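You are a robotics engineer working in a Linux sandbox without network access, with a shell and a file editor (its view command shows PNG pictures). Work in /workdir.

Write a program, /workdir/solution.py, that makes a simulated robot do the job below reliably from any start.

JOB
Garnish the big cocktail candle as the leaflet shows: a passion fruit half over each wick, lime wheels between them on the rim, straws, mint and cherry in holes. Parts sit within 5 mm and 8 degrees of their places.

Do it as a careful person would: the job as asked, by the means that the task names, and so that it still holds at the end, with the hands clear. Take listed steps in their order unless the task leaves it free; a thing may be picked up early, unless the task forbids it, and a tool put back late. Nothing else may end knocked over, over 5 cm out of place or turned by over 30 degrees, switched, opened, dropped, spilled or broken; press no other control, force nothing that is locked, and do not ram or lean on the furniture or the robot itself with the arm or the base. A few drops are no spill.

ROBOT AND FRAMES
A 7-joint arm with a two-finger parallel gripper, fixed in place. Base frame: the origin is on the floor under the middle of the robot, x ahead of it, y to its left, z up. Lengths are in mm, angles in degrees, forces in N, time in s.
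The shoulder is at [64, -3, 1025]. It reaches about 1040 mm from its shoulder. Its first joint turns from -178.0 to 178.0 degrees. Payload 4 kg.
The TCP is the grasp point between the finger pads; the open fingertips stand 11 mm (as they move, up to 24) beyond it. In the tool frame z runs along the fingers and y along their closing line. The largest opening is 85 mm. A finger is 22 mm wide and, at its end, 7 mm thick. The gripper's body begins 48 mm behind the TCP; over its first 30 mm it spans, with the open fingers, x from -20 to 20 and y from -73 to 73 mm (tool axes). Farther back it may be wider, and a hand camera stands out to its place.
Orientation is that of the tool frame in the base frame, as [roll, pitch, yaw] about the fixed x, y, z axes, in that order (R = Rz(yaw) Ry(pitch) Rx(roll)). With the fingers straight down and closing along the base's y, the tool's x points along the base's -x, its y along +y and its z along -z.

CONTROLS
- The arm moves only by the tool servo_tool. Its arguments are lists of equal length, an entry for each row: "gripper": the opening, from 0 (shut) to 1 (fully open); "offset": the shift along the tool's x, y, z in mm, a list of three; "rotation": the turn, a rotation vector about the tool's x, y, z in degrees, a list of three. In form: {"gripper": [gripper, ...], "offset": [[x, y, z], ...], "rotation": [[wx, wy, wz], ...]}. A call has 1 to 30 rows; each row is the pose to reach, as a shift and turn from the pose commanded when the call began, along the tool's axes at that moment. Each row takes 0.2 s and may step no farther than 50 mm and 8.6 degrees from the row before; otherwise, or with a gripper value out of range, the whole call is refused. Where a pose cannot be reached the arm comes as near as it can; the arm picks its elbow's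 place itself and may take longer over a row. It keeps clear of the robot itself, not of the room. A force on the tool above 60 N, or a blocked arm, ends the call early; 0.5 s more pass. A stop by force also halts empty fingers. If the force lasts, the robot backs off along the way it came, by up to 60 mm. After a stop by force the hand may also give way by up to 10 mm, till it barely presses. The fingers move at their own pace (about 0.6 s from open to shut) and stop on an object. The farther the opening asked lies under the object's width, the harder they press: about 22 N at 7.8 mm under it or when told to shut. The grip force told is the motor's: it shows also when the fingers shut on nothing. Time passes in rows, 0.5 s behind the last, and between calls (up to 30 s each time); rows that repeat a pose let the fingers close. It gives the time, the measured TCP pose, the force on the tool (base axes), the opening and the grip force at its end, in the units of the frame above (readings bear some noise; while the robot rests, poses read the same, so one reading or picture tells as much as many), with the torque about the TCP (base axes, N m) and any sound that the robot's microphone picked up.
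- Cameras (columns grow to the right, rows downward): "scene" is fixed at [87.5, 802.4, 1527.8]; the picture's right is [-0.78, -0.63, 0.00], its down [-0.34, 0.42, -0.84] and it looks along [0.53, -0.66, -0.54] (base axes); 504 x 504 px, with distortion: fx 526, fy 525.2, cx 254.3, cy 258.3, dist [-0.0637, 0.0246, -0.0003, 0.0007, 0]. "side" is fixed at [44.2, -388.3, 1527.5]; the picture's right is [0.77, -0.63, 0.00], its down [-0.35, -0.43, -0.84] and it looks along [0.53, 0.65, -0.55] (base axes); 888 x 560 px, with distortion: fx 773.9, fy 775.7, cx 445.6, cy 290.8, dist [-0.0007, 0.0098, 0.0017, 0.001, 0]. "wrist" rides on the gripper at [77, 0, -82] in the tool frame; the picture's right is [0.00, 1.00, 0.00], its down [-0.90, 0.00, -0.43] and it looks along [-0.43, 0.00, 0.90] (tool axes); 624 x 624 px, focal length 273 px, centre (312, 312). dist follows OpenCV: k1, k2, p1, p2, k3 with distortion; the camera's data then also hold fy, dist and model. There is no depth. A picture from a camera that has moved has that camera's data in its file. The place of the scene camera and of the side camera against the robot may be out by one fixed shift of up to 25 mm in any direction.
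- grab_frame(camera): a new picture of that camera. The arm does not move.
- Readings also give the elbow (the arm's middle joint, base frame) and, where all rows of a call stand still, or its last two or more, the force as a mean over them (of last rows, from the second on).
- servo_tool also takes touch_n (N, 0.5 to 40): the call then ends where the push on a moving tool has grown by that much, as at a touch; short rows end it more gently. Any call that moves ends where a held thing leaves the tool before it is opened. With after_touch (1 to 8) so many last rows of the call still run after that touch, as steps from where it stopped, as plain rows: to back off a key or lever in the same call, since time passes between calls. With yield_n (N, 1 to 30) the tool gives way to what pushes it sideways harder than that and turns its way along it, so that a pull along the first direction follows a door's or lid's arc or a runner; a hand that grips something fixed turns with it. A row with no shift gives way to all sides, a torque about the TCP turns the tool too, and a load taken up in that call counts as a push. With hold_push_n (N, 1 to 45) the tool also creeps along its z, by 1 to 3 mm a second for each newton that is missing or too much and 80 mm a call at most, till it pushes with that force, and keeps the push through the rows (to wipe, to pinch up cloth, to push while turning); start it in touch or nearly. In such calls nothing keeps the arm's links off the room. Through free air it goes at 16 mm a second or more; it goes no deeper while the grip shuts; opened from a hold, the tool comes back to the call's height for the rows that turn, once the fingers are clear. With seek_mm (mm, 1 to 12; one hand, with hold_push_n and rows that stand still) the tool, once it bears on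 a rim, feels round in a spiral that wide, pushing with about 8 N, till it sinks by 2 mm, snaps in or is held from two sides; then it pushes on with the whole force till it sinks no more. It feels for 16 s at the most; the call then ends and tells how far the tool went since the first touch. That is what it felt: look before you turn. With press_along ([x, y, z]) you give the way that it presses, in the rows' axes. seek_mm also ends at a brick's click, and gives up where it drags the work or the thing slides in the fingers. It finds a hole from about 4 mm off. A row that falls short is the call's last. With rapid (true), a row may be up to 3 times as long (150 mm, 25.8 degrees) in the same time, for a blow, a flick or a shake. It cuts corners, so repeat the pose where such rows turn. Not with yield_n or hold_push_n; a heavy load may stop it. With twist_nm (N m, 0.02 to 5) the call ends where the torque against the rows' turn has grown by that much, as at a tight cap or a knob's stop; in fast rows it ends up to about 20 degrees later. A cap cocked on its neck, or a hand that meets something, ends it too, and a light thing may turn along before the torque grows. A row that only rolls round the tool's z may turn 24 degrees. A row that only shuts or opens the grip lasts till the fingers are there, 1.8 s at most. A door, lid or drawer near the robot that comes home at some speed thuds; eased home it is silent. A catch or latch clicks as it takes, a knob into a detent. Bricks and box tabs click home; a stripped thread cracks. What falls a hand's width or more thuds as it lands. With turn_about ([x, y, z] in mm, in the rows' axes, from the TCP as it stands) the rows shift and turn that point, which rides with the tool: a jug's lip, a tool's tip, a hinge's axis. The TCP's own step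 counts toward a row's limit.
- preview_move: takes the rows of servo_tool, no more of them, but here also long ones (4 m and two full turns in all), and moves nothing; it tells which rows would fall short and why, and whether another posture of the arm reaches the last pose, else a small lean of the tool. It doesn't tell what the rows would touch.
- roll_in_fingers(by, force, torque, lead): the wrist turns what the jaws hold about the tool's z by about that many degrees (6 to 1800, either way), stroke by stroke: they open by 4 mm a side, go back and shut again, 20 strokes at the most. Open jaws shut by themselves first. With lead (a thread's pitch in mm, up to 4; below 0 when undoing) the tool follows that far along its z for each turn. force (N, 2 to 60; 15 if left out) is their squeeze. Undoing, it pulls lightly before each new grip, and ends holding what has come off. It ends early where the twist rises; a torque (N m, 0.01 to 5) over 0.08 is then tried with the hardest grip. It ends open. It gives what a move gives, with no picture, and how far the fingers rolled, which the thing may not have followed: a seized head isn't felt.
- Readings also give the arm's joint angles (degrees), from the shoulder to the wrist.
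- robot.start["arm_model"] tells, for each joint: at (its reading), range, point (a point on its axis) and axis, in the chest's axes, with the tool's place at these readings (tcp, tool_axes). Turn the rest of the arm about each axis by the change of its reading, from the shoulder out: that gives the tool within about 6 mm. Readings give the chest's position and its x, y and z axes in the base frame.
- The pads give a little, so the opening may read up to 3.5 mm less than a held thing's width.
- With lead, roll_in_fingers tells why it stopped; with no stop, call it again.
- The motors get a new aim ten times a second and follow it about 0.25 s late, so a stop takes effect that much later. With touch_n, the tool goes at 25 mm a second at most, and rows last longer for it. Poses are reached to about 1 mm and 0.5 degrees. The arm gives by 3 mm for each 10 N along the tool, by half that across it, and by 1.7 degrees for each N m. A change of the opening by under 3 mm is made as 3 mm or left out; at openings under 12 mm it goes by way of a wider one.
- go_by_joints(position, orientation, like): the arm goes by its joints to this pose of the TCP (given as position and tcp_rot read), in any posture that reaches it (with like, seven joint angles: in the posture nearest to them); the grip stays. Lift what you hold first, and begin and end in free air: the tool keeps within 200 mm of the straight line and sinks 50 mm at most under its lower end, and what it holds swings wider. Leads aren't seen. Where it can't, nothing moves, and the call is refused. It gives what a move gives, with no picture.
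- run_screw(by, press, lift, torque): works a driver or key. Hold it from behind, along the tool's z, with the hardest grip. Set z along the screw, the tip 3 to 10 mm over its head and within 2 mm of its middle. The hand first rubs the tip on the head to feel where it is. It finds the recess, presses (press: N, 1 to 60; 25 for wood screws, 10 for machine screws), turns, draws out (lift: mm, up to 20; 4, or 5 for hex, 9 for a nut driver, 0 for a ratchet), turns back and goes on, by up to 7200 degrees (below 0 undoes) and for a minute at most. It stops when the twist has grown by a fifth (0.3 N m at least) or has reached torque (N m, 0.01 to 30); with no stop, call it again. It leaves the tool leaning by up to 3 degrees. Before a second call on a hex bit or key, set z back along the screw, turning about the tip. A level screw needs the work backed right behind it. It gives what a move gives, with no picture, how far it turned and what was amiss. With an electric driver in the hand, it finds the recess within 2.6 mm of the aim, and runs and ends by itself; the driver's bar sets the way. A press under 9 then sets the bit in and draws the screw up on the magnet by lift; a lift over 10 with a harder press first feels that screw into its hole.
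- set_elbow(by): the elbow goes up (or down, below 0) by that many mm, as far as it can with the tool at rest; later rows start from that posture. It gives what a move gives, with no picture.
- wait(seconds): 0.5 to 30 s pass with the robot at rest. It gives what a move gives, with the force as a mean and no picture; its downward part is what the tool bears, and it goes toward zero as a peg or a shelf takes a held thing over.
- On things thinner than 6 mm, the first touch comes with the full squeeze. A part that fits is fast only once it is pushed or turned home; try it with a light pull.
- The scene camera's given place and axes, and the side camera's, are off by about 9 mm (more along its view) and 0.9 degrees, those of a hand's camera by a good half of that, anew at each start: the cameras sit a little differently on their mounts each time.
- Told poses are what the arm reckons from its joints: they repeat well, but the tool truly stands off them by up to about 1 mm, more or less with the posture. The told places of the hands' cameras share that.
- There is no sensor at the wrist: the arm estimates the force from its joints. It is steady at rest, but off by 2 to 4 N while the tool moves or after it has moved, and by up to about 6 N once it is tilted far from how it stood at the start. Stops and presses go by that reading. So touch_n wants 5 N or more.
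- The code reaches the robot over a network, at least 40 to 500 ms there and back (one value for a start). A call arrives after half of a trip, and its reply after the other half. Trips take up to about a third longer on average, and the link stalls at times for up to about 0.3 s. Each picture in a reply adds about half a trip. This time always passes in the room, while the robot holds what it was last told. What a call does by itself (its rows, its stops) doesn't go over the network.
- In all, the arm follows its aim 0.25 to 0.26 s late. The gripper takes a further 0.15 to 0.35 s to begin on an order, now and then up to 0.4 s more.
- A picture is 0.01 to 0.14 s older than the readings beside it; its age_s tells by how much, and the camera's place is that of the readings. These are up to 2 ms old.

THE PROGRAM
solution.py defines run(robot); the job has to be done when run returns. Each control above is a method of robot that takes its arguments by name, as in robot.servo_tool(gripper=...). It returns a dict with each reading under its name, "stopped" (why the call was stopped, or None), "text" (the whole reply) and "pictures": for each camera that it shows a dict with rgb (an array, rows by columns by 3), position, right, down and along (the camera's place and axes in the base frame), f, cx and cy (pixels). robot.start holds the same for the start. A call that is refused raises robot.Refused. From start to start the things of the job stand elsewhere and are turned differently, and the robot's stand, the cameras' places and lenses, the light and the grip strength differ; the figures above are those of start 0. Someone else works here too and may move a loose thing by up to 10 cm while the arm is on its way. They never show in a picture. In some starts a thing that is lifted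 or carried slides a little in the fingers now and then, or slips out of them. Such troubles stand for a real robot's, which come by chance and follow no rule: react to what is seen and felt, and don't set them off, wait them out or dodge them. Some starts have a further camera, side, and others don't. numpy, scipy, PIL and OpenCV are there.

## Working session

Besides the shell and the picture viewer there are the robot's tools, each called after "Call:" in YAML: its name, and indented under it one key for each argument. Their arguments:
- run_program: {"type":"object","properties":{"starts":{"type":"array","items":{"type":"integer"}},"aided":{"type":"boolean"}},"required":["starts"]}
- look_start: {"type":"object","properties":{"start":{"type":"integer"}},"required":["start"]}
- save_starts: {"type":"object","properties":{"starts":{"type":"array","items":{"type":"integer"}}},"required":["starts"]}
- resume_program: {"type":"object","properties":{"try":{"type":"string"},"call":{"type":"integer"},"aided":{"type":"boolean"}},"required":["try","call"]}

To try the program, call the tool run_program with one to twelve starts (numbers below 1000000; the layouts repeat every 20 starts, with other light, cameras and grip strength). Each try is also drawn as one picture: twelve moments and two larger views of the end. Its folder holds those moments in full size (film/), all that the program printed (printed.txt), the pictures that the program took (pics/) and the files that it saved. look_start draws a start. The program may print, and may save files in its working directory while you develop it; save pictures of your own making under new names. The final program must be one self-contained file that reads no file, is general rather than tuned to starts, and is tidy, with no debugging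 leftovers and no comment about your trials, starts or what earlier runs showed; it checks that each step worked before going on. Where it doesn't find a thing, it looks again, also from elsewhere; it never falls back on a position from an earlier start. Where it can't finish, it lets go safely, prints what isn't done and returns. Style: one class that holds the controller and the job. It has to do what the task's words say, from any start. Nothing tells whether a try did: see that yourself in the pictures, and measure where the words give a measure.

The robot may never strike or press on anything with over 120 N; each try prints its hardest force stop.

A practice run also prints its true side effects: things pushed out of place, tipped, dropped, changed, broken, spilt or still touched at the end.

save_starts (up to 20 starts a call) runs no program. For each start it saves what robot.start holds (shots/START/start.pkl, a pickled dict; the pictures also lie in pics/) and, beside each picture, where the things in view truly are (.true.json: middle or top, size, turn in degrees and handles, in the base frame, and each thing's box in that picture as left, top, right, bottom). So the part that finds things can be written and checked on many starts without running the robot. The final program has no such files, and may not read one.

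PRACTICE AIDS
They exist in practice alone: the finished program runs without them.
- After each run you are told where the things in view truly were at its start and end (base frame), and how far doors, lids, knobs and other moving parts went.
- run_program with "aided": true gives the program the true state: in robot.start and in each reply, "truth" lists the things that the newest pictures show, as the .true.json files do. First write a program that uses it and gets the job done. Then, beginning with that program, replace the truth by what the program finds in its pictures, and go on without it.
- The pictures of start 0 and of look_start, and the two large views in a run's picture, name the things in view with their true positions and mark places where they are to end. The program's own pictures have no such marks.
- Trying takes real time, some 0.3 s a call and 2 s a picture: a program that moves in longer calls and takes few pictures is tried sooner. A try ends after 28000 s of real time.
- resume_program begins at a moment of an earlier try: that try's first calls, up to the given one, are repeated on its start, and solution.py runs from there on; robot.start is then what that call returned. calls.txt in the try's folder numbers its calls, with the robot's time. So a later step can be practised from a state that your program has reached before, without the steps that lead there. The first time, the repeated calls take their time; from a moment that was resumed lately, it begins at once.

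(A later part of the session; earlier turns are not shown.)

```bash
cd /workdir/dev; cat p2_job.py
```

```text
# ---------------------------------------------------------------- the job

def kind(name, shape, **facts):
    return Record(name=name, shape=shape, cloud=cloud_of(shape), **facts)


# rests: heights of its origin over the bench where it waits; pinch: the point between the pads;
# beyond: how far that lies beyond the TCP; width, spare: the opening on it, and more to go round it;
# yaws: the ways it can be gripped; spins: the turns that look different; entry: the length of its fit;
# slides: shifts and turns in the fingers from which to start looking for it; play: how far it may
# shift across the pads as they close.
FRUIT = kind("passion fruit half", fruit_shape(), tone="orange", rests=[8, 0], pinch=19 * Z, beyond=10,
             width=40.5, spare=14, yaws=range(0, 360, 15), spins=[0], entry=WICK_HEIGHT,
             slides=variations(x=[-4, 0, 4], ry=[-6, 0, 6]), play=0.6)
LIME = kind("lime wheel", lime_shape(), tone="green", rests=[37], pinch=13 * Z, beyond=14,
            width=7, spare=16, yaws=[0, 180], spins=range(0, 180, 10), entry=22,
            slides=variations(x=[-4, 0, 4], z=[-3, 3]), play=0.6)
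MINT = kind("mint sprig", mint_shape(), tone="green", rests=[5], pinch=84.6 * Z, beyond=12,
            width=34, spare=12, yaws=[0, 120, 240], spins=range(0, 120, 20), entry=HOLE_DEPTH,
            slides=variations(x=[-3, 0, 3], rx=[-5, 0, 5], ry=[-6, 0, 6]), play=2.0)
CHERRY = kind("cherry pick", cherry_shape(), tone="red", rests=[5], pinch=69.5 * Z, beyond=13,
              width=20.4, spare=12, yaws=range(0, 360, 15), spins=[0], entry=HOLE_DEPTH,
              slides=variations(x=[-3, 3], rx=[-10, -5, 0, 5, 10], ry=[-8, 0, 8]), play=0.5)
STRAW = kind("straw", straw_shape(), tone="rosy", rests=[6], pinch=96 * Z, beyond=13,
             width=8, spare=14, yaws=range(0, 360, 15), spins=[0], entry=HOLE_DEPTH,
             slides=variations(ry=[-5, 0, 5], rz=[0, 120, 240]), play=0.6)
KINDS = FRUIT, LIME, MINT, CHERRY, STRAW


def hold(height, width, slant=0):
    """The lines along which fingers may close on a round part at this height, and the room that it takes."""
    cos, sin, _ = radial(slant)
    return Record(point=height * Z, lines=np.vstack([cos * circle(1) + rise * Z for rise in {sin, -sin}]),
                  width=width, span=width if width > 10 else (width + 22 * sin) / cos)


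# For a part that has fallen. looks: what to search for; holds: the ways to grip it; slants: further ways,
# good only for getting it out of a tight spot; lying: the ways to lay it down for a better grip.
FRUIT.looks = [fallen(FRUIT.shape, 19, 8, tumbles(20, 0, 85),
                      [(circle(8, 19, 12), "pulp", 0.5), FRUIT.shape.probes[0]]),
               fallen(FRUIT.shape, 10, 16, [turn(180 * X)],
                      [(np.vstack([circle(10, 4, 8), circle(17, 15, 12)]), "purple", 0.9)])]
LIME.looks = [fallen(lime_shape("lime"), 0, 18, [one @ turn(90 * X) for one in tumbles(12, 0, 90)],
                     [(circle(22)[:, [0, 2, 1]], "lime", 1.0), (circle(29)[:, [0, 2, 1]], "no lime", 1.0)])]
MINT.looks = [fallen(MINT.shape, 78, 6, [one @ spin for one in tumbles(9) for spin in spins([0, 40, 80])],
                     [(rod(6, 66, 12), "green", 0.7)] + MINT.shape.probes)]
CHERRY.looks = [fallen(cherry_shape("any"), 69.5, 8, tumbles(5),
                       CHERRY.shape.probes + [(rod(2, 54, 14), "thin", 0.9)])]
STRAW.looks = [fallen(STRAW.shape, 55, 4, tumbles(5, 0, 90),
                      [(rod(low, low + 36, 12), "rosy", 0.6) for low in (0, 37, 74)])]
FRUIT.holds = [hold(17, 40.5)]
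LIME.holds = ([hold(0, 48).but(lines=radial(np.add.outer([0, 180], range(-40, 41, 20)).ravel())[:, [0, 2, 1]])]
              + [hold(0, 7).but(point=13 * side, lines=[Y, -Y]) for side in (Z, X, -X)])
MINT.holds = [hold(84, 32)] + [hold(height, 3.2) for height in (10, 25, 40, 52)]
CHERRY.holds = [hold(69.5, 20.4)] + [hold(height, 3.2) for height in (15, 30, 45)]
STRAW.holds = [hold(height, 8) for height in (100, 80, 55, 30, 10)]
FRUIT.slants = []
LIME.slants = [hold(0, 48).but(lines=circle(1)[:, [0, 2, 1]])]
MINT.slants = [hold(84, 32, slant) for slant in (30, 50, 70)] + [hold(height, 3.2, 30) for height in (10, 35)]
CHERRY.slants = [hold(69.5, 20.4, slant) for slant in (30, 55)] + [hold(height, 3.2, 30) for height in (10, 35)]
STRAW.slants = [hold(height, 8, slant) for height in (100, 55, 10) for slant in (25, 45)]
FRUIT.lying = [turn(tilt * Y) @ spin for tilt in (0, 40, 80) for spin in spins(range(0, 360, 15))]
LIME.lying = [turn(90 * Y) @ spin for spin in spins([90, 270, 60, 120, 240, 300, 35, 145, 215, 325])]
MINT.lying = CHERRY.lying = [turn(83 * Y) @ spin for spin in spins(range(0, 360, 15))]
STRAW.lying = [turn(90 * Y) @ spin for spin in spins(range(0, 360, 15))]


def place(part, radius, angle, height, turns, bore=None):
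    """A part's seat in the candle's frame, whose x points from the middle of the wax to the cherry's hole."""
    mouth = radius * radial(angle)
    return Record(kind=part, mouth=mouth, bore=bore,
                  seats=[pose(spin, mouth + height * Z) for spin in spins(angle + np.array(turns))])


ANY_TURN = range(0, 360, 10)
PLACES = ([place(FRUIT, WICK_RADIUS, angle, 0, ANY_TURN) for angle in (60, 180, 300)]
          + [place(LIME, RIM_RADIUS, angle, 27, [0, 180]) for angle in (0, 120, 240)]
          + [place(MINT, 0, 0, -HOLE_DEPTH, [60, 180, 300], bore=2.45),
             place(CHERRY, HOLE_RADIUS, 0, -HOLE_DEPTH, ANY_TURN, bore=2.45)]
          + [place(STRAW, HOLE_RADIUS, angle, -HOLE_DEPTH, ANY_TURN, bore=4.45) for angle in (120, 240)])

BENCH_HEIGHT = 900.0     # first guess
HOLDER_HEIGHT = 30.0     # of the board in which the straws, the mint and the cherry wait
BOARD_HEIGHT, RAIL_HEIGHT = 8.0, 35.0   # of the fruit's board, and of the limes' rail on it
APPROACH = 34.0          # the straight way down to a part, and up with it
HOVER = 16.0             # a part is lined up this far over its wick, rim or hole
RELEASE = 12.0           # the fingers open by this much to let go
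MOST_PLAY = 3.0          # in the fingers, of a part that had fallen or has met something
TOUCH = 6.0              # N
STEEPEST = 62.0          # the most that the hand leans
HOPELESS = 120.0         # the cost of a grip that isn't worth trying
LEANS = 0, -8, 8, -16, 16, -25, 25, -35, 35, -45, 45
CALIBRATION_STANDS = ((180, -20, 200, -75), (180, -20, 200, 75), (90, -5, 190),   # yaw, lean, distance, aside
                      (180, 0, 180), (270, -5, 190), (270, -25, 250, 60))


class Trouble(Exception):
    """The job can't go on."""


class Slipped(Exception):
    """The part is no longer in the fingers."""


class Garnisher:
    def __init__(self, robot):
        self.robot = robot
        self.reading = robot.start
        self.opening = FULL_GAP
        self.mount = CAMERA_MOUNT
        self.greys = []
        self.view = None     # the latest
        self.bench = BENCH_HEIGHT
        self.candle = None
        self.leaflet = None
        self.boards = np.zeros((0, 3))
        self.clearings = []  # where the fruit stood: room to lay a part down
        self.loose = []      # parts that wait: kind, pose, whether astray and, if fallen, the look that they have
        self.seated = []     # parts on the candle: place, pose in the candle's frame
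        self.held = None     # the part in the fingers: kind, pose in the tool frame, width, where to put it down
        self.searches = 0    # since a part was last taken
        self.failed = []     # tool poses of the grips that have failed since then

    # ------------------------------------------------------------ what stands where

    def things(self, without=None):
        """The parts that stand about, as (kind, pose)."""
        return ([(part.kind, part.pose) for part in self.loose if part is not without]
                + [(part.place.kind, self.candle @ part.pose) for part in self.seated if part is not without])

    def low_obstacles(self, without=None):
        clouds = [put(frame, part.cloud) for part, frame in self.things(without)]
        return np.vstack(clouds + [put(self.candle, CANDLE_CLOUD)]) if self.candle is not None else np.zeros((0, 3))

    def tall_obstacles(self):
        return put(self.leaflet, LEAFLET_CLOUD) if self.leaflet is not None else np.zeros((0, 3))

    def obstacles(self, near, level, without=None):
        """All that the hand must keep clear of round a point, but for the surface at this level."""
        points = np.vstack([self.low_obstacles(without), self.tall_obstacles(), self.boards])
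        return points[(np.linalg.norm(points - near, axis=1) < 400) & (points[:, 2] > level + 4)]

    def occluders(self, without=None):
        held = [(self.held.kind, self.tool @ self.held.pose)] if self.held and self.held is not without else []
        return [(part.shape, frame) for part, frame in self.things(without) + held] + [(BOWL, self.candle)]

    def open_places(self):
        return [place for place in PLACES if all(part.place is not place for part in self.seated)]

    def open_holes(self):
        return [place for place in self.open_places() if place.bore]

    # ------------------------------------------------------------ moving

    @property
    def tool(self):
        rotation = Rotation.from_euler("xyz", self.reading["tcp_rot"], degrees=True).as_matrix()
        return pose(rotation, self.reading["position"])

    def servo(self, shifts, turns, **guard):
        self.reading = self.robot.servo_tool(gripper=[self.opening / FULL_GAP] * len(shifts),
                                             offset=shifts.tolist(), rotation=turns.tolist(), **guard)
        if self.held and (self.reading["finger_gap"] < 1.2 or "left the tool" in (self.reading["stopped"] or "")):
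            self.opening, self.held = self.held.width + RELEASE, None
            raise Slipped("it slipped out of the fingers")
        return not self.reading["stopped"]

    def move(self, target, step=35.0, touch=None):
        """Go straight to a pose, `step` mm a row; False where something stops the arm first."""
        for _ in range(12):
            way = poses_between(self.tool, target, step)
            rows = np.linalg.inv(self.tool) @ np.array((way + [target])[:21])
            if not self.servo(rows[:, :3, 3], turn_of(rows[:, :3, :3]), **({"touch_n": touch} if touch else {})):
                return False
            if len(way) <= len(rows):
                break
        return True

    def settle(self, target):
        """Take out what is left of the way to a pose; False if the arm doesn't get there."""
        for _ in range(3):
            change = np.linalg.inv(self.tool) @ target
            if np.linalg.norm(change[:3, 3]) < 0.25 and np.linalg.norm(turn_of(change[:3, :3])) < 0.15:
                break
            self.move(target, 10)
        return np.linalg.norm((self.tool - target)[:3, 3]) < 2

    def grip(self, opening):
        self.opening = float(np.clip(opening, 0, FULL_GAP))
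        self.servo(np.zeros((3, 3)), np.zeros((3, 3)))

    def easiest(self, tools):
        """The first of these poses that is within easy reach and clear of the leaflet, else the nearest to that."""
        points = self.tall_obstacles()
        return min(tools, key=lambda tool: max(0, strain(tool), 12 - clearance(tool, self.opening, points)))

    def raised(self, tool):
        """This pose, high enough for the hand and what it holds to pass over everything."""
        points, pivot = gripper_corners(self.opening), tool[:3, 3]
        top = self.low_obstacles()[:, 2].max(initial=self.bench + 120) + 14
        if self.held:
            points = np.vstack([points, put(self.held.pose, self.held.kind.cloud)])
            pivot = put(tool, self.held.pose[:3, 3])
            top += 25 * self.held.askew
        return self.easiest(shifted(one, max(0, top - level_of(one, points)) * Z) for one in leanings(tool, pivot))

    def route(self, start, end, splits=2):
        """Waypoints from one raised pose to another, split where the straight way would overtax the arm."""
        worst = max(poses_between(start, end, 35), key=strain)
        if splits and strain(worst) > 3 + max(0, strain(start), strain(end)):
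            middle = self.raised(worst)
            return self.route(start, middle, splits - 1) + self.route(middle, end, splits - 1)
        return [end]

    def go(self, target, touch=None):
        change = np.linalg.inv(self.tool) @ target
        far = np.linalg.norm(change[:3, 3]) > 2 or np.linalg.norm(turn_of(change[:3, :3])) > 1
        if (far or self.opening > self.reading["finger_gap"] + 3) and not self.move(target, touch=touch):
            raise Trouble(f"the arm was stopped on its way ({self.reading['stopped']})")

    def travel(self, target):
        """Go up, across and down to a pose."""
        self.go(self.raised(self.tool))
        for waypoint in self.route(self.tool, self.raised(target)):
            self.go(waypoint)
        self.go(target, 2 * TOUCH)

    def go_home(self):
        """Go to a high pose over the bench's edge, and take a plain posture there, with the elbow up."""
        self.move(self.raised(shifted(self.tool, max(0, self.bench + 390 - self.tool[2, 3]) * Z)))
        home = pose(hand(180, -10), [450, 0, self.bench + 390])
        angles = Rotation.from_matrix(home[:3, :3]).as_euler("xyz", degrees=True)
        try:
            self.reading = self.robot.go_by_joints(position=home[:3, 3].tolist(), orientation=angles.tolist(),
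                                                   like=[0, 10, 0, 70, 0, 100, 0])
        except self.robot.Refused:
            self.travel(home)

    # ------------------------------------------------------------ looking

    def look(self):
        picture = self.robot.grab_frame(camera="wrist")["pictures"]["wrist"]
        rgb = np.float32(picture["rgb"])
        self.greys.append(rgb[590:620, 280:340].mean((0, 1)))   # the gripper's body is a neutral grey
        grey = np.mean(self.greys, axis=0)
        self.view = Record(rgb=rgb * np.float32(grey.mean() / grey), maps={}, tool=self.tool,
                           camera=self.tool @ self.mount, gap=self.reading["finger_gap"], focal=picture["f"],
                           centre=np.array([picture["cx"], picture["cy"]]) - 0.5)
        return self.view

    def look_at(self, point, yaw, lean, distance, aside=0.0, above=0.0):
        """Take a picture that shows the point from this far, so much aside of its middle and above it."""
        axes = hand(yaw, lean)
        stand = pose(axes, point - axes @ put(self.mount, [aside, -above, distance]))
        self.travel(self.raised(self.easiest(leanings(stand, point))))
        return self.look()

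    def look_down_at(self, point, yaw=180, height=240):
        """A picture from straight above, with the point well clear of the fingers and of what they hold."""
        return self.look_at(point, yaw, 0, 0.9 * height, above=0.43 * height)

    def holes_in(self, view, candle, others=()):
        """The open holes that this view should show, each with its middle, or None if it isn't near its place."""
< truncated lines 266-576 >
...d(spin @ one) for cost, spin in ways if cost <= least + 3 for one in attitudes]
        return Record(kind=kind, mouth=put(to_candle, spot), bore=None, cost=least, seats=seats)

    def plan(self, part, place):
        """The grip for a part, with the place to take it to: its own, first a resting place, or None."""
        grip = self.best_grip(part, place)
        if part.look and part.kind is STRAW:   # either end may go up
            before, part.pose = part.pose, part.pose @ pose(turn(180 * X), 110 * Z)
            turned = self.best_grip(part, place)
            grip, part.pose = (turned, part.pose) if turned.cost < grip.cost else (grip, before)
        if part.look and grip.cost > 30 and self.clearings:
            rest = self.resting_place(place, part.kind.lying)
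            first = self.best_grip(part, rest)
            grip = first if not grip.place or first.cost + rest.cost + 10 < grip.cost else grip
            if grip.cost > 0.7 * HOPELESS:
                cramped = part.but(kind=part.kind.but(holds=part.kind.holds + part.kind.slants, spare=7))
                first = self.best_grip(cramped, self.resting_place(place, [part.pose[:3, :3]]), part)
                grip = first if not grip.place or first.cost + 40 < grip.cost else grip
        return grip

    # ------------------------------------------------------------ picking

    def examine(self, part, grip):
        """Measure a waiting part from two sides and end above it; False if it's gone."""
        grasp = part.pose @ grip.pose
        self.opening = FULL_GAP
        aside = 70 * grasp[:3, 1] * np.sign(grasp[:3, 1] @ (self.tool - grasp)[:3, 3])
        views = []
        for shift in (aside + 60 * Z, 40 * Z):
            self.travel(self.raised(shifted(grasp, shift)))
            views.append(self.look())
        found = self.fit_loose(part, views, [5, 5, 3, 3, 3, 15], shifts=(-3, 0, 3))
        part.pose = self.turned_like(part.kind, found.pose, part.pose)
        return found.score > 0.5

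    @staticmethod
    def turned_like(kind, frame, other):
        """For a round part, this pose with the other's turn about its axis."""
        if kind in (LIME, MINT):
            return frame
        return pose(swing(other[:3, 2], frame[:3, 2]) @ other[:3, :3], frame[:3, 3])

    def reach(self, part, grasp, width):
        """Bring the open fingers round a part. If it lies, they feel for the surface and stay just over it."""
        if not part.look:
            return self.move(grasp, 4, TOUCH) and self.settle(grasp)
        growth = level_of(grasp, finger_corners(self.opening)) - level_of(grasp, finger_corners(width))
        near = shifted(grasp, 6 * self.way_out(part, grasp))
        if not (self.move(near, 4, TOUCH) and self.settle(shifted(grasp, 4 * Z))):
            return False
        if not self.move(shifted(grasp, -(growth + 3) * Z), 0.8, TOUCH):
            grasp = shifted(grasp, (self.tool[2, 3] - grasp[2, 3] + growth + 0.7) * Z)
        return self.settle(grasp)

    def take(self, part, grip):
        """Grip a part and lift it; False if it is no longer there."""
        kind, grasp = part.kind, part.pose @ grip.pose
        way = self.way_out(part, grasp)
        above = shifted(grasp, APPROACH * way)
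        self.opening = grip.opening
        if self.move(self.raised(above)) and self.move(above, 15, 2 * TOUCH) and self.settle(above):
            found = self.fit_loose(part, [self.look()], [3, 3, 1, 2, 2, 5])
            still = np.linalg.norm(put(found.pose, kind.pinch) - put(part.pose, kind.pinch)) < 4
            if found.score > 0.4 and still and self.reach(part, grasp, grip.width):
                self.grip(0)
                if self.reading["finger_gap"] > grip.width + 2:
                    self.grip(0)
                gap, give = self.reading["finger_gap"], max(4, 0.2 * grip.width)
                least = 0.6 * grip.width if part.look else grip.width - give
                most = grip.span + 2.5 if part.look else grip.width + give
                if least < gap < most:
                    self.loose.remove(part)
                    self.held = Record(kind=kind, pose=np.linalg.inv(self.tool) @ part.pose, width=gap,
                                       home=part.pose, askew=bool(part.look),
                                       play=MOST_PLAY if part.look else kind.play)
                    self.searches, self.failed = 0, []
                    self.move(shifted(self.tool, 30 * (way if part.look else part.pose[:3, 2])), 4)
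                    return True
                self.grip(grip.opening)
            self.move(above, 10)
        self.failed.append(grasp)
        return False

    def search(self, kind):
        """Look for a part of this kind, each time from elsewhere, till one is known to be waiting."""
        self.opening = FULL_GAP
        steps = 0 * Y, -220 * Y, 220 * Y, 120 * X - 120 * Y
        searches = ([self.survey] + [partial(self.hunt, kind, self.candle[:3, 3] + step) for step in steps]
                    + [partial(self.survey, offset) for offset in ((60, 150), (60, -150), (-60, 0), (120, 0))])
        places = len(self.open_places())
        for search in searches[self.searches:]:
            self.searches += 1
            search()
            if len(self.open_places()) < places or any(part.kind is kind for part in self.loose):
                return
        raise Trouble(f"no {kind.name} was found where the hand can get at it")

    def pick(self, place):
        """Try to take a part for this place; True once it is in the fingers, fit to go there."""
        kind = place.kind
        waiting = [part for part in self.loose if part.kind is kind]
        part = max(waiting, key=lambda part: (part.astray, part.score), default=None)
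        if part is None:
            self.search(kind)
            return False
        grip = self.plan(part, place)
        if grip.place and self.examine(part, grip) and self.take(part, grip):
            if grip.place is place:
                return True
            part.pose = self.held.home = self.candle @ grip.seat
            self.put_down()
        self.loose = [other for other in self.loose if other is not part]
        if not (grip.place and part.astray and self.hunt(kind, put(part.pose, kind.shape.centre))):
            self.search(kind)
        return False

    # ------------------------------------------------------------ placing

    def measure_held(self, view, least=0.45):
        """Fit the part in the fingers, where it may have slid; False if it doesn't show."""
        kind, guess, others = self.held.kind, view.tool @ self.held.pose, self.occluders(self.held)
        axes = Rotation.align_vectors([-guess[:3, 2], view.tool[:3, 1]], [Z, Y], [np.inf, 1])[0].as_matrix()
        slack, floor = [self.held.play, 1.5, 3.5, 5, 5, 5], self.candle[2, 3] + 1
        found = self.fit_part(kind.shape, guess, [view], slack, kind.slides, others, floor, axes)
        if found.score < 0.6:
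            slides = variations(x=[-9, 0, 9], z=[-7, 0, 7], ry=[-16, 0, 16], rz=[-40, 0, 40] if kind is MINT else [0])
            starts = [far + near for far in slides for near in kind.slides[::5 if kind is MINT else 2]]
            farther = self.fit_part(kind.shape, guess, [view], [9, 4.5, 9, 15, 15, 15], starts, others, floor, axes)
            found = farther if farther.score > found.score + 0.15 else found
        if found.score > 0.45:
            self.held.pose = np.linalg.inv(view.tool) @ found.pose
        return found.score > least

    def tool_for(self, seat, rise=0.0):
        """The tool pose that holds the part `rise` above this seat."""
        return shifted(self.candle @ seat, rise * Z) @ np.linalg.inv(self.held.pose)

    def seat_now(self, place, seat):
        """For a round part, this seat with the turn that the part has in the fingers."""
        return self.turned_like(place.kind, seat, np.linalg.inv(self.candle) @ self.tool @ self.held.pose)

    def line_up(self, place):
        """Bring the part to hover straight over its seat, by sight; returns that seat, or None."""
        rise = place.kind.entry + HOVER
        for attempt in range(4):
            seat = self.best_seat(place, self.held.pose, self.held.width).seat
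            self.travel(self.raised(self.tool_for(seat, rise)))
            for _ in range(5):
                view = self.look()
                seen, tracked = self.measure_held(view), self.track_candle(view)
                if tracked is False or (tracked is None and attempt == 0):
                    break
                seat = self.seat_now(place, seat)
                goal = self.tool_for(seat, rise)
                miss = (self.candle @ seat - self.tool @ self.held.pose)[:3, 3] + rise * Z
                over = shifted(goal, max(0, -miss[2] - 20) * Z)
                if not (self.move(over, 10, 2 * TOUCH) and self.move(goal, 5, TOUCH)):
                    break
                if self.settle(goal) and seen and np.linalg.norm(miss[:2]) < 2 and abs(miss[2]) < 12:
                    return seat
            self.check_candle()
        return None

    def lower(self, place, seat, nudge):
        """Lower the part into its seat by feel; True once it is seen to be there."""
        kind = place.kind
        if not (self.move(self.tool_for(seat, kind.entry + 6), 4, TOUCH) and self.measure_held(self.look())):
            return False
        seat = self.seat_now(place, seat)
        unsure = (self.candle @ seat)[:3, 0] if kind is LIME else radial(bearing(self.tool[:3, 1]) + 90)
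        goal = shifted(self.tool_for(seat), nudge * unsure)
        for rise, step in ((kind.entry + 4, 2), (kind.entry - 6, 1), (4, 2), (-2, 1)):
            if not self.move(shifted(goal, rise * Z), step, TOUCH):
                break
        view = self.look()
        seen, frame = self.measure_held(view, least=0.22), self.tool @ self.held.pose   # it is in the hand's shade now
        miss = put(frame, kind.shape.centre) - put(self.candle @ seat, kind.shape.centre)
        there = miss[2] < 8 and np.linalg.norm(miss[:2]) < 6 and angle_between(frame[:3, 2], Z) < 12
        return seen and there and self.track_candle(view) is not False

    def let_go(self):
        width, self.held = self.reading["finger_gap"], None
        self.grip(width + RELEASE)
        self.move(shifted(self.tool, APPROACH * Z), 8)

    def insert(self, place):
        """Bring the part in the fingers into its seat and let go; False if it doesn't go in."""
        for nudge in (0, 0, 1.5, -1.5, 3, -3):
            seat, start = self.line_up(place), self.tool
            if seat is None:
                break
            if self.lower(place, seat, nudge):
                self.let_go()
                self.seated.append(Record(place=place, pose=seat, last_seen=put(self.candle, place.mouth)))
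                return True
            self.move(shifted(self.tool, (start - self.tool)[2, 3] * Z), 5)
            self.held.play = min(2 * self.held.play, MOST_PLAY)
        return False

    def put_down(self):
        """Set the part in the fingers down where it was taken, or on the resting place that was chosen for it."""
        home = self.held.home @ np.linalg.inv(self.held.pose)
        self.travel(shifted(home, APPROACH * Z))
        self.move(shifted(home, -2 * Z), 2, TOUCH)
        self.let_go()

    # ------------------------------------------------------------ checking

    def sits(self, part, views):
        found = self.fit_seated(part, views)
        return found.score > 0.45 and found.shift < 5 and found.tilt < 8

    def inspect(self):
        """Look the candle over from three sides, and go after the parts that don't sit in their places."""
        self.opening = FULL_GAP
        self.check_candle()
        views = [self.view] + [self.look_at(self.candle[:3, 3] + 30 * Z, yaw, -5, 210) for yaw in (100, 260)]
        astray = [part for part in self.seated if not self.sits(part, views)]
        self.seated = [part for part in self.seated if part not in astray]
        for part in astray:
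            self.hunt(part.place.kind, part.last_seen)

    def set_aside(self, place):
        """Put down a part that didn't go in, and look afresh at it and at the candle."""
        held = self.held
        if held.askew and self.clearings:
            rest = self.resting_place(place, [held.home[:3, :3]])
            held.home = self.candle @ self.best_seat(rest, held.pose, held.width).seat
        self.put_down()
        self.hunt(place.kind, held.home[:3, 3])
        self.inspect()

    def garnish(self, place):
        """Try to bring a part to this place, and see that it stays there."""
        if abs(self.reading["joint angles"][2]) > 70:   # the elbow has wandered aside
            self.go_home()
        try:
            if not self.pick(place):
                return
            if not self.insert(place):
                self.set_aside(place)
                return
        except Slipped:   # it may have fallen into its seat; if not, the inspection goes after it
            self.seated.append(Record(place=place, pose=place.seats[0], last_seen=self.tool[:3, 3]))
            self.grip(self.opening)
            self.move(shifted(self.tool, APPROACH * Z), 8)
            self.inspect()
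            return
        self.opening = FULL_GAP
        self.travel(self.raised(self.tool))
        if not self.sits(self.seated[-1], [self.look()]) or not self.open_places():
            self.inspect()

    # ------------------------------------------------------------ the whole job

    def get_ready(self):
        self.go_home()
        self.calibrate()
        self.survey()
        self.map_boards()

    def let_go_safely(self):
        """Put the part in the fingers back or, if the way is barred, lower it onto whatever is under it."""
        try:
            self.put_down()
        except Trouble:
            self.move(shifted(self.tool, (self.bench - self.tool[2, 3]) * Z), 4, TOUCH)
            self.let_go()

    def withdraw(self):
        """End with empty fingers, well clear of everything."""
        if self.held:
            with suppress(Slipped):
                self.let_go_safely()
        self.move(self.raised(shifted(self.tool, max(0, self.bench + 300 - self.tool[2, 3]) * Z)))

    def run(self):
        try:
            self.get_ready()
            for _ in range(3 * len(PLACES)):
                if self.open_places():
                    self.garnish(self.open_places()[0])
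            if self.open_places():
                raise Trouble("too many attempts have failed")
            print("The candle is garnished.")
        except (Trouble, self.robot.Refused) as trouble:
            missing = ", ".join(place.kind.name for place in self.open_places()) or "the last check"
            print(f"Stopped: {trouble}. Not done: {missing}.")
        self.withdraw()


def run(robot):
    Garnisher(robot).run()
```

```bash
cd /workdir/dev; sed -n 1,330p p1_vision.py
```

```text
"""Garnish the big cocktail candle in the leaflet's order.

Everything is measured with the hand camera: 3D models of the candle and the parts are found by
colour and then fitted to the picture's edges, on the bench, in the fingers and once in place.
The functions hold the geometry and the picture work; `Garnisher` holds the controller and the job.
Lengths are in mm and angles in degrees; a pose is a 4 x 4 matrix in the base frame.
"""
import itertools
from contextlib import suppress
from functools import partial

import cv2
import numpy as np
from scipy.ndimage import gaussian_filter1d
from scipy.optimize import least_squares
from scipy.spatial.transform import Rotation

X, Y, Z = np.eye(3)


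class Record:
    """A bundle of named values."""

    def __init__(self, **values):
        vars(self).update(values)

    def but(self, **values):
        return Record(**{**vars(self), **values})


# ---------------------------------------------------------------- geometry

def pose(rotation=np.eye(3), origin=(0, 0, 0)):
    result = np.eye(4)
    result[:3, :3], result[:3, 3] = rotation, origin
    return result


def turn(vector):
    return Rotation.from_rotvec(vector, degrees=True).as_matrix()


def turn_of(rotation):
    return Rotation.from_matrix(rotation).as_rotvec(degrees=True)


def swing(start, end):
    """The smallest rotation that takes one direction to another."""
    return Rotation.align_vectors([end], [start])[0].as_matrix()


def put(frame, points):
    return np.asarray(points, float) @ frame[:3, :3].T + frame[:3, 3]


def level_of(frame, points):
    """The height of the lowest of these points."""
    return put(frame, points)[:, 2].min()


def shifted(frame, shift):
    return pose(frame[:3, :3], frame[:3, 3] + shift)


def radial(degrees):
    angle = np.radians(degrees)
    return np.stack([np.cos(angle), np.sin(angle), 0 * angle], -1)


def circle(radius, height=0.0, count=24):
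    return radius * radial(np.arange(count) * 360 / count) + height * Z


def angle_between(a, b):
    return np.degrees(np.arctan2(np.linalg.norm(np.cross(a, b)), np.dot(a, b)))


def bearing(direction):
    return np.degrees(np.arctan2(direction[1], direction[0]))


def ramp(value, low, high):
    return np.clip((value - low) / (high - low), 0, 1)


def hand(yaw, lean=0.0):
    """Tool axes, fingers down. The camera looks toward the bearing `yaw`; `lean` raises its view."""
    return turn(yaw * Z) @ np.diag([-1.0, 1.0, -1.0]) @ turn(-lean * Y)


def spins(angles):
    return [turn(angle * Z) for angle in angles]


def tumbles(step, least=0, most=180):
    """Rotations, about `step` degrees apart, that tilt the z axis every way by `least` to `most` degrees."""
    tilts = np.degrees(np.arccos(np.linspace(1, -1, int(4 * np.pi / np.radians(step) ** 2))))
    return [turn(137.5 * k * Z) @ turn(tilt * Y) for k, tilt in enumerate(tilts) if least <= tilt <= most]


# ---------------------------------------------------------------- the robot

SHOULDER = np.array([60.0, 0.0, 1025.0])
UPPER_ARM, FOREARM, HAND_LENGTH = 420.0, 314.0, 309.5
EASY_REACH, EASY_BEND, EASY_SWIVEL, EASY_TWIST = (280.0, 712.0), (25.0, 111.0), 95.0, 145.0
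CAMERA_MOUNT = pose(Rotation.from_euler("xyz", [-25.47, 0, 90], degrees=True).as_matrix(), [77, 0, -81.6])
FULL_GAP = 85.0


def fingertip(gap):
    """How far the fingertips stand beyond the TCP."""
    return np.sqrt(57 ** 2 - (gap / 2 - 6) ** 2) - 32.8


def gripper_boxes(gap):
    """Low and high corners, in the tool frame, of boxes round the fingers and the hand."""
    inner, tip = gap / 2, fingertip(gap)
    finger = np.array([[[-11, inner, tip - 38], [11, inner + 7.5, tip]],
                       [[-11, inner + 5, tip - 38], [11, inner + 16, tip - 11]],
                       [[-19, inner + 1, -48], [19, 42 + 0.37 * gap, tip - 38]]])
    body = np.array([[[-22, -73, -78], [22, 73, -48]],
                     [[-48, -48, -300], [48, 48, -78]],
                     [[-62, -30, -150], [100, 30, -78]],
                     [[0, -48, -185], [92, 48, -135]]])
    return np.concatenate([finger, np.sort(finger * [1, -1, 1], axis=1), body])


def gripper_corners(gap):
    return gripper_boxes(gap)[:, np.indices((2, 2, 2)).reshape(3, -1).T, [0, 1, 2]].reshape(-1, 3)


def finger_corners(gap):
    return gripper_corners(gap)[:48]


def body_corners(gap):
    return gripper_corners(gap)[48:]


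def clearance(tool, gap, points):
    """The distance from the hand to the nearest of these points."""
    local = put(np.linalg.inv(tool), points)
    local = local[np.hypot(local[:, 0], local[:, 1]) < 125]
    boxes = gripper_boxes(gap)[:, None]
    outside = np.maximum(boxes[..., 0, :] - local, local - boxes[..., 1, :]).clip(0)
    return np.linalg.norm(outside, axis=2).min(initial=20)


def posture(tool):
    """With the elbow up: the wrist's distance from the shoulder, and the angles of its three joints."""
    arm = put(tool, -HAND_LENGTH * Z) - SHOULDER
    length, side = np.linalg.norm(arm), radial(bearing(arm) + 90)
    dip = np.degrees(np.arccos(np.clip((FOREARM ** 2 + length ** 2 - UPPER_ARM ** 2) / (2 * FOREARM * length), -1, 1)))
    forearm = turn(dip * side) @ arm / length
    wrist = np.array([np.cross(side, forearm), side, forearm]) @ tool[:3, :3]
    return Record(length=length, swivel=bearing(wrist[:, 2]), bend=angle_between(wrist[:, 2], Z),
                  twist=bearing(wrist[2] * [1, 1, 0]))


def strain(tool):
    """Above zero where the arm would have to stretch or fold, or the wrist to bend, too far for this pose."""
    arm = posture(tool)
    return max(arm.length - EASY_REACH[1], EASY_REACH[0] - arm.length, 4 * (arm.bend - EASY_BEND[1]),
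               EASY_BEND[0] - arm.bend, abs(arm.swivel) - EASY_SWIVEL)


def poses_between(start, end, step):
    """Poses on the straight way, `step` mm and 8 degrees apart at most, that roll the way the wrist allows."""
    shift, lean = (end - start)[:3, 3], turn_of(swing(start[:3, 2], end[:3, 2]))
    roll = turn_of(start[:3, :3].T @ turn(-lean) @ end[:3, :3])[2]
    roll += 360 * round((posture(start).twist - posture(end).twist - roll) / 360)
    count = int(max(np.linalg.norm(shift) / step, np.linalg.norm([*lean, roll]) / 8)) + 1
    return [pose(turn(share * lean) @ start[:3, :3] @ turn(share * roll * Z), start[:3, 3] + share * shift)
            for share in np.arange(1, count + 1) / count]


def leanings(tool, pivot):
    """This pose, leaned about the pivot ever farther toward the robot, which brings the wrist nearer."""
    for lean in range(0, 46, 3):
        rotation = turn(lean * radial(bearing(tool[:3, 3] - SHOULDER) - 90))
        yield pose(rotation, pivot - rotation @ pivot) @ tool


# ---------------------------------------------------------------- the things
# A shape has convex `solids` (corners, edge tone), painted `lines` (points, direction out of the
# tone, surface normal, edge tone) and `probes` (points, tone, share of them that should show it).

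WAX_HEIGHT = 78.0                      # of the wax's top over the bench
RIM_RADIUS, RIM_HEIGHT = 77.5, 25.0    # heights on the candle count from the wax's top
WICK_RADIUS, WICK_HEIGHT = 36.0, 34.0
HOLE_RADIUS, HOLE_DEPTH, CHAMFER = 40.0, 28.0, 1.25
STRIPE_PITCH, STRIPE_WIDTH = 110 / 6, 7.7


def ring_line(radius, height, slope, tone, outward=1):
    """A circle on a surface that slopes by so many degrees; the tone lies inside it if `outward` is 1."""
    spokes = circle(1, count=int(24 + 3 * radius))
    cos, sin = radial(slope)[:2]
    return radius * spokes + height * Z, outward * (cos * spokes - sin * Z), sin * spokes + cos * Z, tone


def lathe(*profile):
    return np.vstack([circle(radius, height, 32) for radius, height in profile])


def rod(low, high, count):
    return np.linspace(low, high, count)[:, None] * Z


def fruit_shape():
    bowl = lathe((9.5, 0), (15, 3.5), (18.5, 8), (20.3, 13), (21, 18.5), (20.9, 20.7))
    return Record(solids=[(bowl, "any")], centre=14 * Z,
                  lines=[ring_line(20.9, 19.0, 80, "pith"), ring_line(16.25, 21, 0, "any"),
                         ring_line(15.5, 19.7, -60, "any"), ring_line(2.5, 18.5, 0, "dark")],
                  probes=[(circle(18.2, 21, 16), "white", 1.0), (circle(8, 19, 12), "orange", 0.5)])


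def lime_shape(rind="green"):
    disc = np.vstack([circle(24, side, 64) for side in (-3.5, 3.5)])[:, [0, 2, 1]]
    inside = np.vstack([22 * radial(np.linspace(-60, 240, 14)) + side * Z for side in (-2.5, 2.5)])
    return Record(solids=[(disc, rind)], centre=0 * Z, lines=[],
                  probes=[(inside[:, [0, 2, 1]], "green", 1.0)])


def mint_shape():
    solids = [(lathe((1.6, 0), (1.6, 65)), "green"),
              (lathe((1.5, 65), (5.6, 69), (5.6, 86), (3, 90)), "green")]
    inside = []
    for offset, root, wide, tip in ((0, (3, 77), (12.2, 81.4), (19, 84.6)), (60, (2, 83), (7.4, 89.6), (13.7, 96.9))):
        leaf = np.array([[root[0], 3.5, root[1]], [root[0], -3.5, root[1]], [wide[0], 5.6, wide[1]],
                         [wide[0], -5.6, wide[1]], [tip[0], 0, tip[1]]])
        for k in range(3):
            corners = leaf @ turn((offset + 120 * k) * Z).T
            solids.append((np.vstack([corners - 0.5 * Z, corners + 0.5 * Z]), "green"))
            inside.append(0.75 * corners[2:] + 0.25 * corners.mean(0))
    return Record(solids=solids, centre=84.6 * Z, lines=[],
                  probes=[(np.vstack(inside + [rod(70, 88, 4)]), "green", 1.0)])


def cherry_shape(stick="tan"):
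    ball = lathe(*(10.2 * radial(np.linspace(-85, 85, 18))[:, :2])) + 69.5 * Z
    inside = 8.5 * np.vstack([circle(1, 0, 8), circle(0.7, 0.7, 6), circle(0.7, -0.7, 6)]) + 69.5 * Z
    return Record(solids=[(lathe((1.6, 0), (1.6, 60)), stick), (ball, "red")], centre=69.5 * Z, lines=[],
                  probes=[(inside, "red", 1.0)])


def straw_shape():
    lines = []
    for side in (-1, 1):
        angles = np.arange(-360, 7 * 360, 15.0)
        heights = angles / 360 * STRIPE_PITCH + side * STRIPE_WIDTH / 2
        angles, heights = angles[abs(heights - 55) < 53], heights[abs(heights - 55) < 53]
        normals = radial(-angles)
        along = 4 * radial(-angles - 90) + STRIPE_PITCH / (2 * np.pi) * Z
        across = np.cross(normals, along / np.linalg.norm(along, axis=1, keepdims=True))
        lines.append((4 * normals + heights[:, None] * Z, across * np.sign(across[:, 2:]) * side, normals, "pink"))
    return Record(solids=[(lathe((3.92, 0), (3.92, 110)), "any")], centre=95 * Z, lines=lines,
                  probes=[(rod(low, low + 2 * STRIPE_PITCH, 18), "rosy", 0.5) for low in (28, 52, 73)])


def fallen(shape, centre, core, rotations, probes):
    """How a fallen part looks: turned in any of these ways about a centre, its first tone within `core` of that."""
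    return shape.but(centre=centre * Z, core=core, rotations=rotations, probes=probes)


WAX = Record(centre=0 * Z, probes=[(np.vstack([circle(r, 0, r // 3) for r in (25, 45, 60, 70)]), "yellow", 1.0),
                                   (circle(100), "plain", 1.0)])
BOWL = Record(solids=[(lathe((60, -42), (78, -20), (80, -2)), "any")])
BOWL_PROFILE = (76, RIM_HEIGHT), (80, RIM_HEIGHT), (80, 12), (80, 0), (80, -12), (79, -24), (66, -40), (55, -74)
CANDLE_CLOUD = np.vstack([circle(radius, height, 96) for radius, height in BOWL_PROFILE]
                         + [WICK_RADIUS * radial(angle) + rod(4, WICK_HEIGHT, 6) for angle in (60, 180, 300)]
                         + [circle(radius, 0, radius) for radius in range(5, 80, 10)])


def candle_shape(holes, parts):
    """The candle's wax with these places' holes open and with those parts (shape, pose) on it."""
    probes = []
    for place in holes:
        probes.append((place.mouth + circle(place.bore - 1.2, 0, 6), "hole", 1.0))
        probes.append((place.mouth + circle(place.bore + 2.2, 0, 6), "clear", 0.8))
    for shape, frame in parts:
        points, name, share = shape.probes[0]
        probes.append((put(frame, points), name, 0.7 * share))
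    return Record(centre=0 * Z, probes=probes)


# The leaflet's origin is the right end of its foot; its y runs along the foot and it leans back toward x.
LEAFLET_WIDTH, LEAFLET_RISE = 420.0, np.array([135.0, 0.0, 265.0])
LEAFLET_CLOUD = np.vstack([np.linspace(0, LEAFLET_RISE, 21) + y * Y for y in np.linspace(0, LEAFLET_WIDTH, 29)])
LEAFLET = Record(centre=0 * Z, probes=[(np.linspace(10 * Y, 250 * Y, 16) + 0.025 * LEAFLET_RISE, "paper", 0.9),
                                       (np.linspace(10 * Y, 250 * Y, 16) - 6 * X, "wood", 0.8),
                                       (np.linspace(0.03, 0.4, 8)[:, None] * LEAFLET_RISE + 6 * Y, "paper", 0.9),
                                       (np.linspace(-10 * Y, -80 * Y, 8) + 0.025 * LEAFLET_RISE, "wood", 0.9)])


def slab(points, margin, height):
    """Points on a level board that reaches this far beyond the given ones."""
    middle, size, yaw = cv2.minAreaRect(np.float32([point[:2] for point in points]))
    ticks = [np.linspace(-side / 2 - margin, side / 2 + margin, int((side + 2 * margin) / 10) + 2) for side in size]
    return put(pose(turn(yaw * Z), [*middle, height]), np.stack(np.meshgrid(*ticks, 0), -1).reshape(-1, 3))


def cloud_of(shape):
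    """Points all over the shape's surface."""
    points = []
    for corners, _ in shape.solids:
        low, high = corners[:, 2].min(), corners[:, 2].max()
        points.append(corners[::1 + len(corners) // 100])
        if high - low > 50:
            points += [corners[corners[:, 2] == low][::4] + rise * Z for rise in np.arange(5, high - low, 5)]
    return np.vstack(points)


# ---------------------------------------------------------------- pictures
# A view has the colours `rgb`, the poses `camera` and `tool`, the fingers' `gap` and the lens.

SIZE_SLACK = 1.2   # percent
SHARED_TONES = {"any": 0.0, "tan": 0.4, "red": 0.7}   # may also lie outside an edge, and count this much there


def median(image, size):
    return cv2.medianBlur(image.clip(1, 255).astype(np.uint8), size)


def tone(view, name):
    """A map of the picture that is high where it shows this tone."""
    if name not in view.maps:
        r, g, b = cv2.split(cv2.GaussianBlur(view.rgb, (0, 0), 0.7) + 6)
        view.maps[name] = {
            "any": lambda: np.ones_like(r),
```

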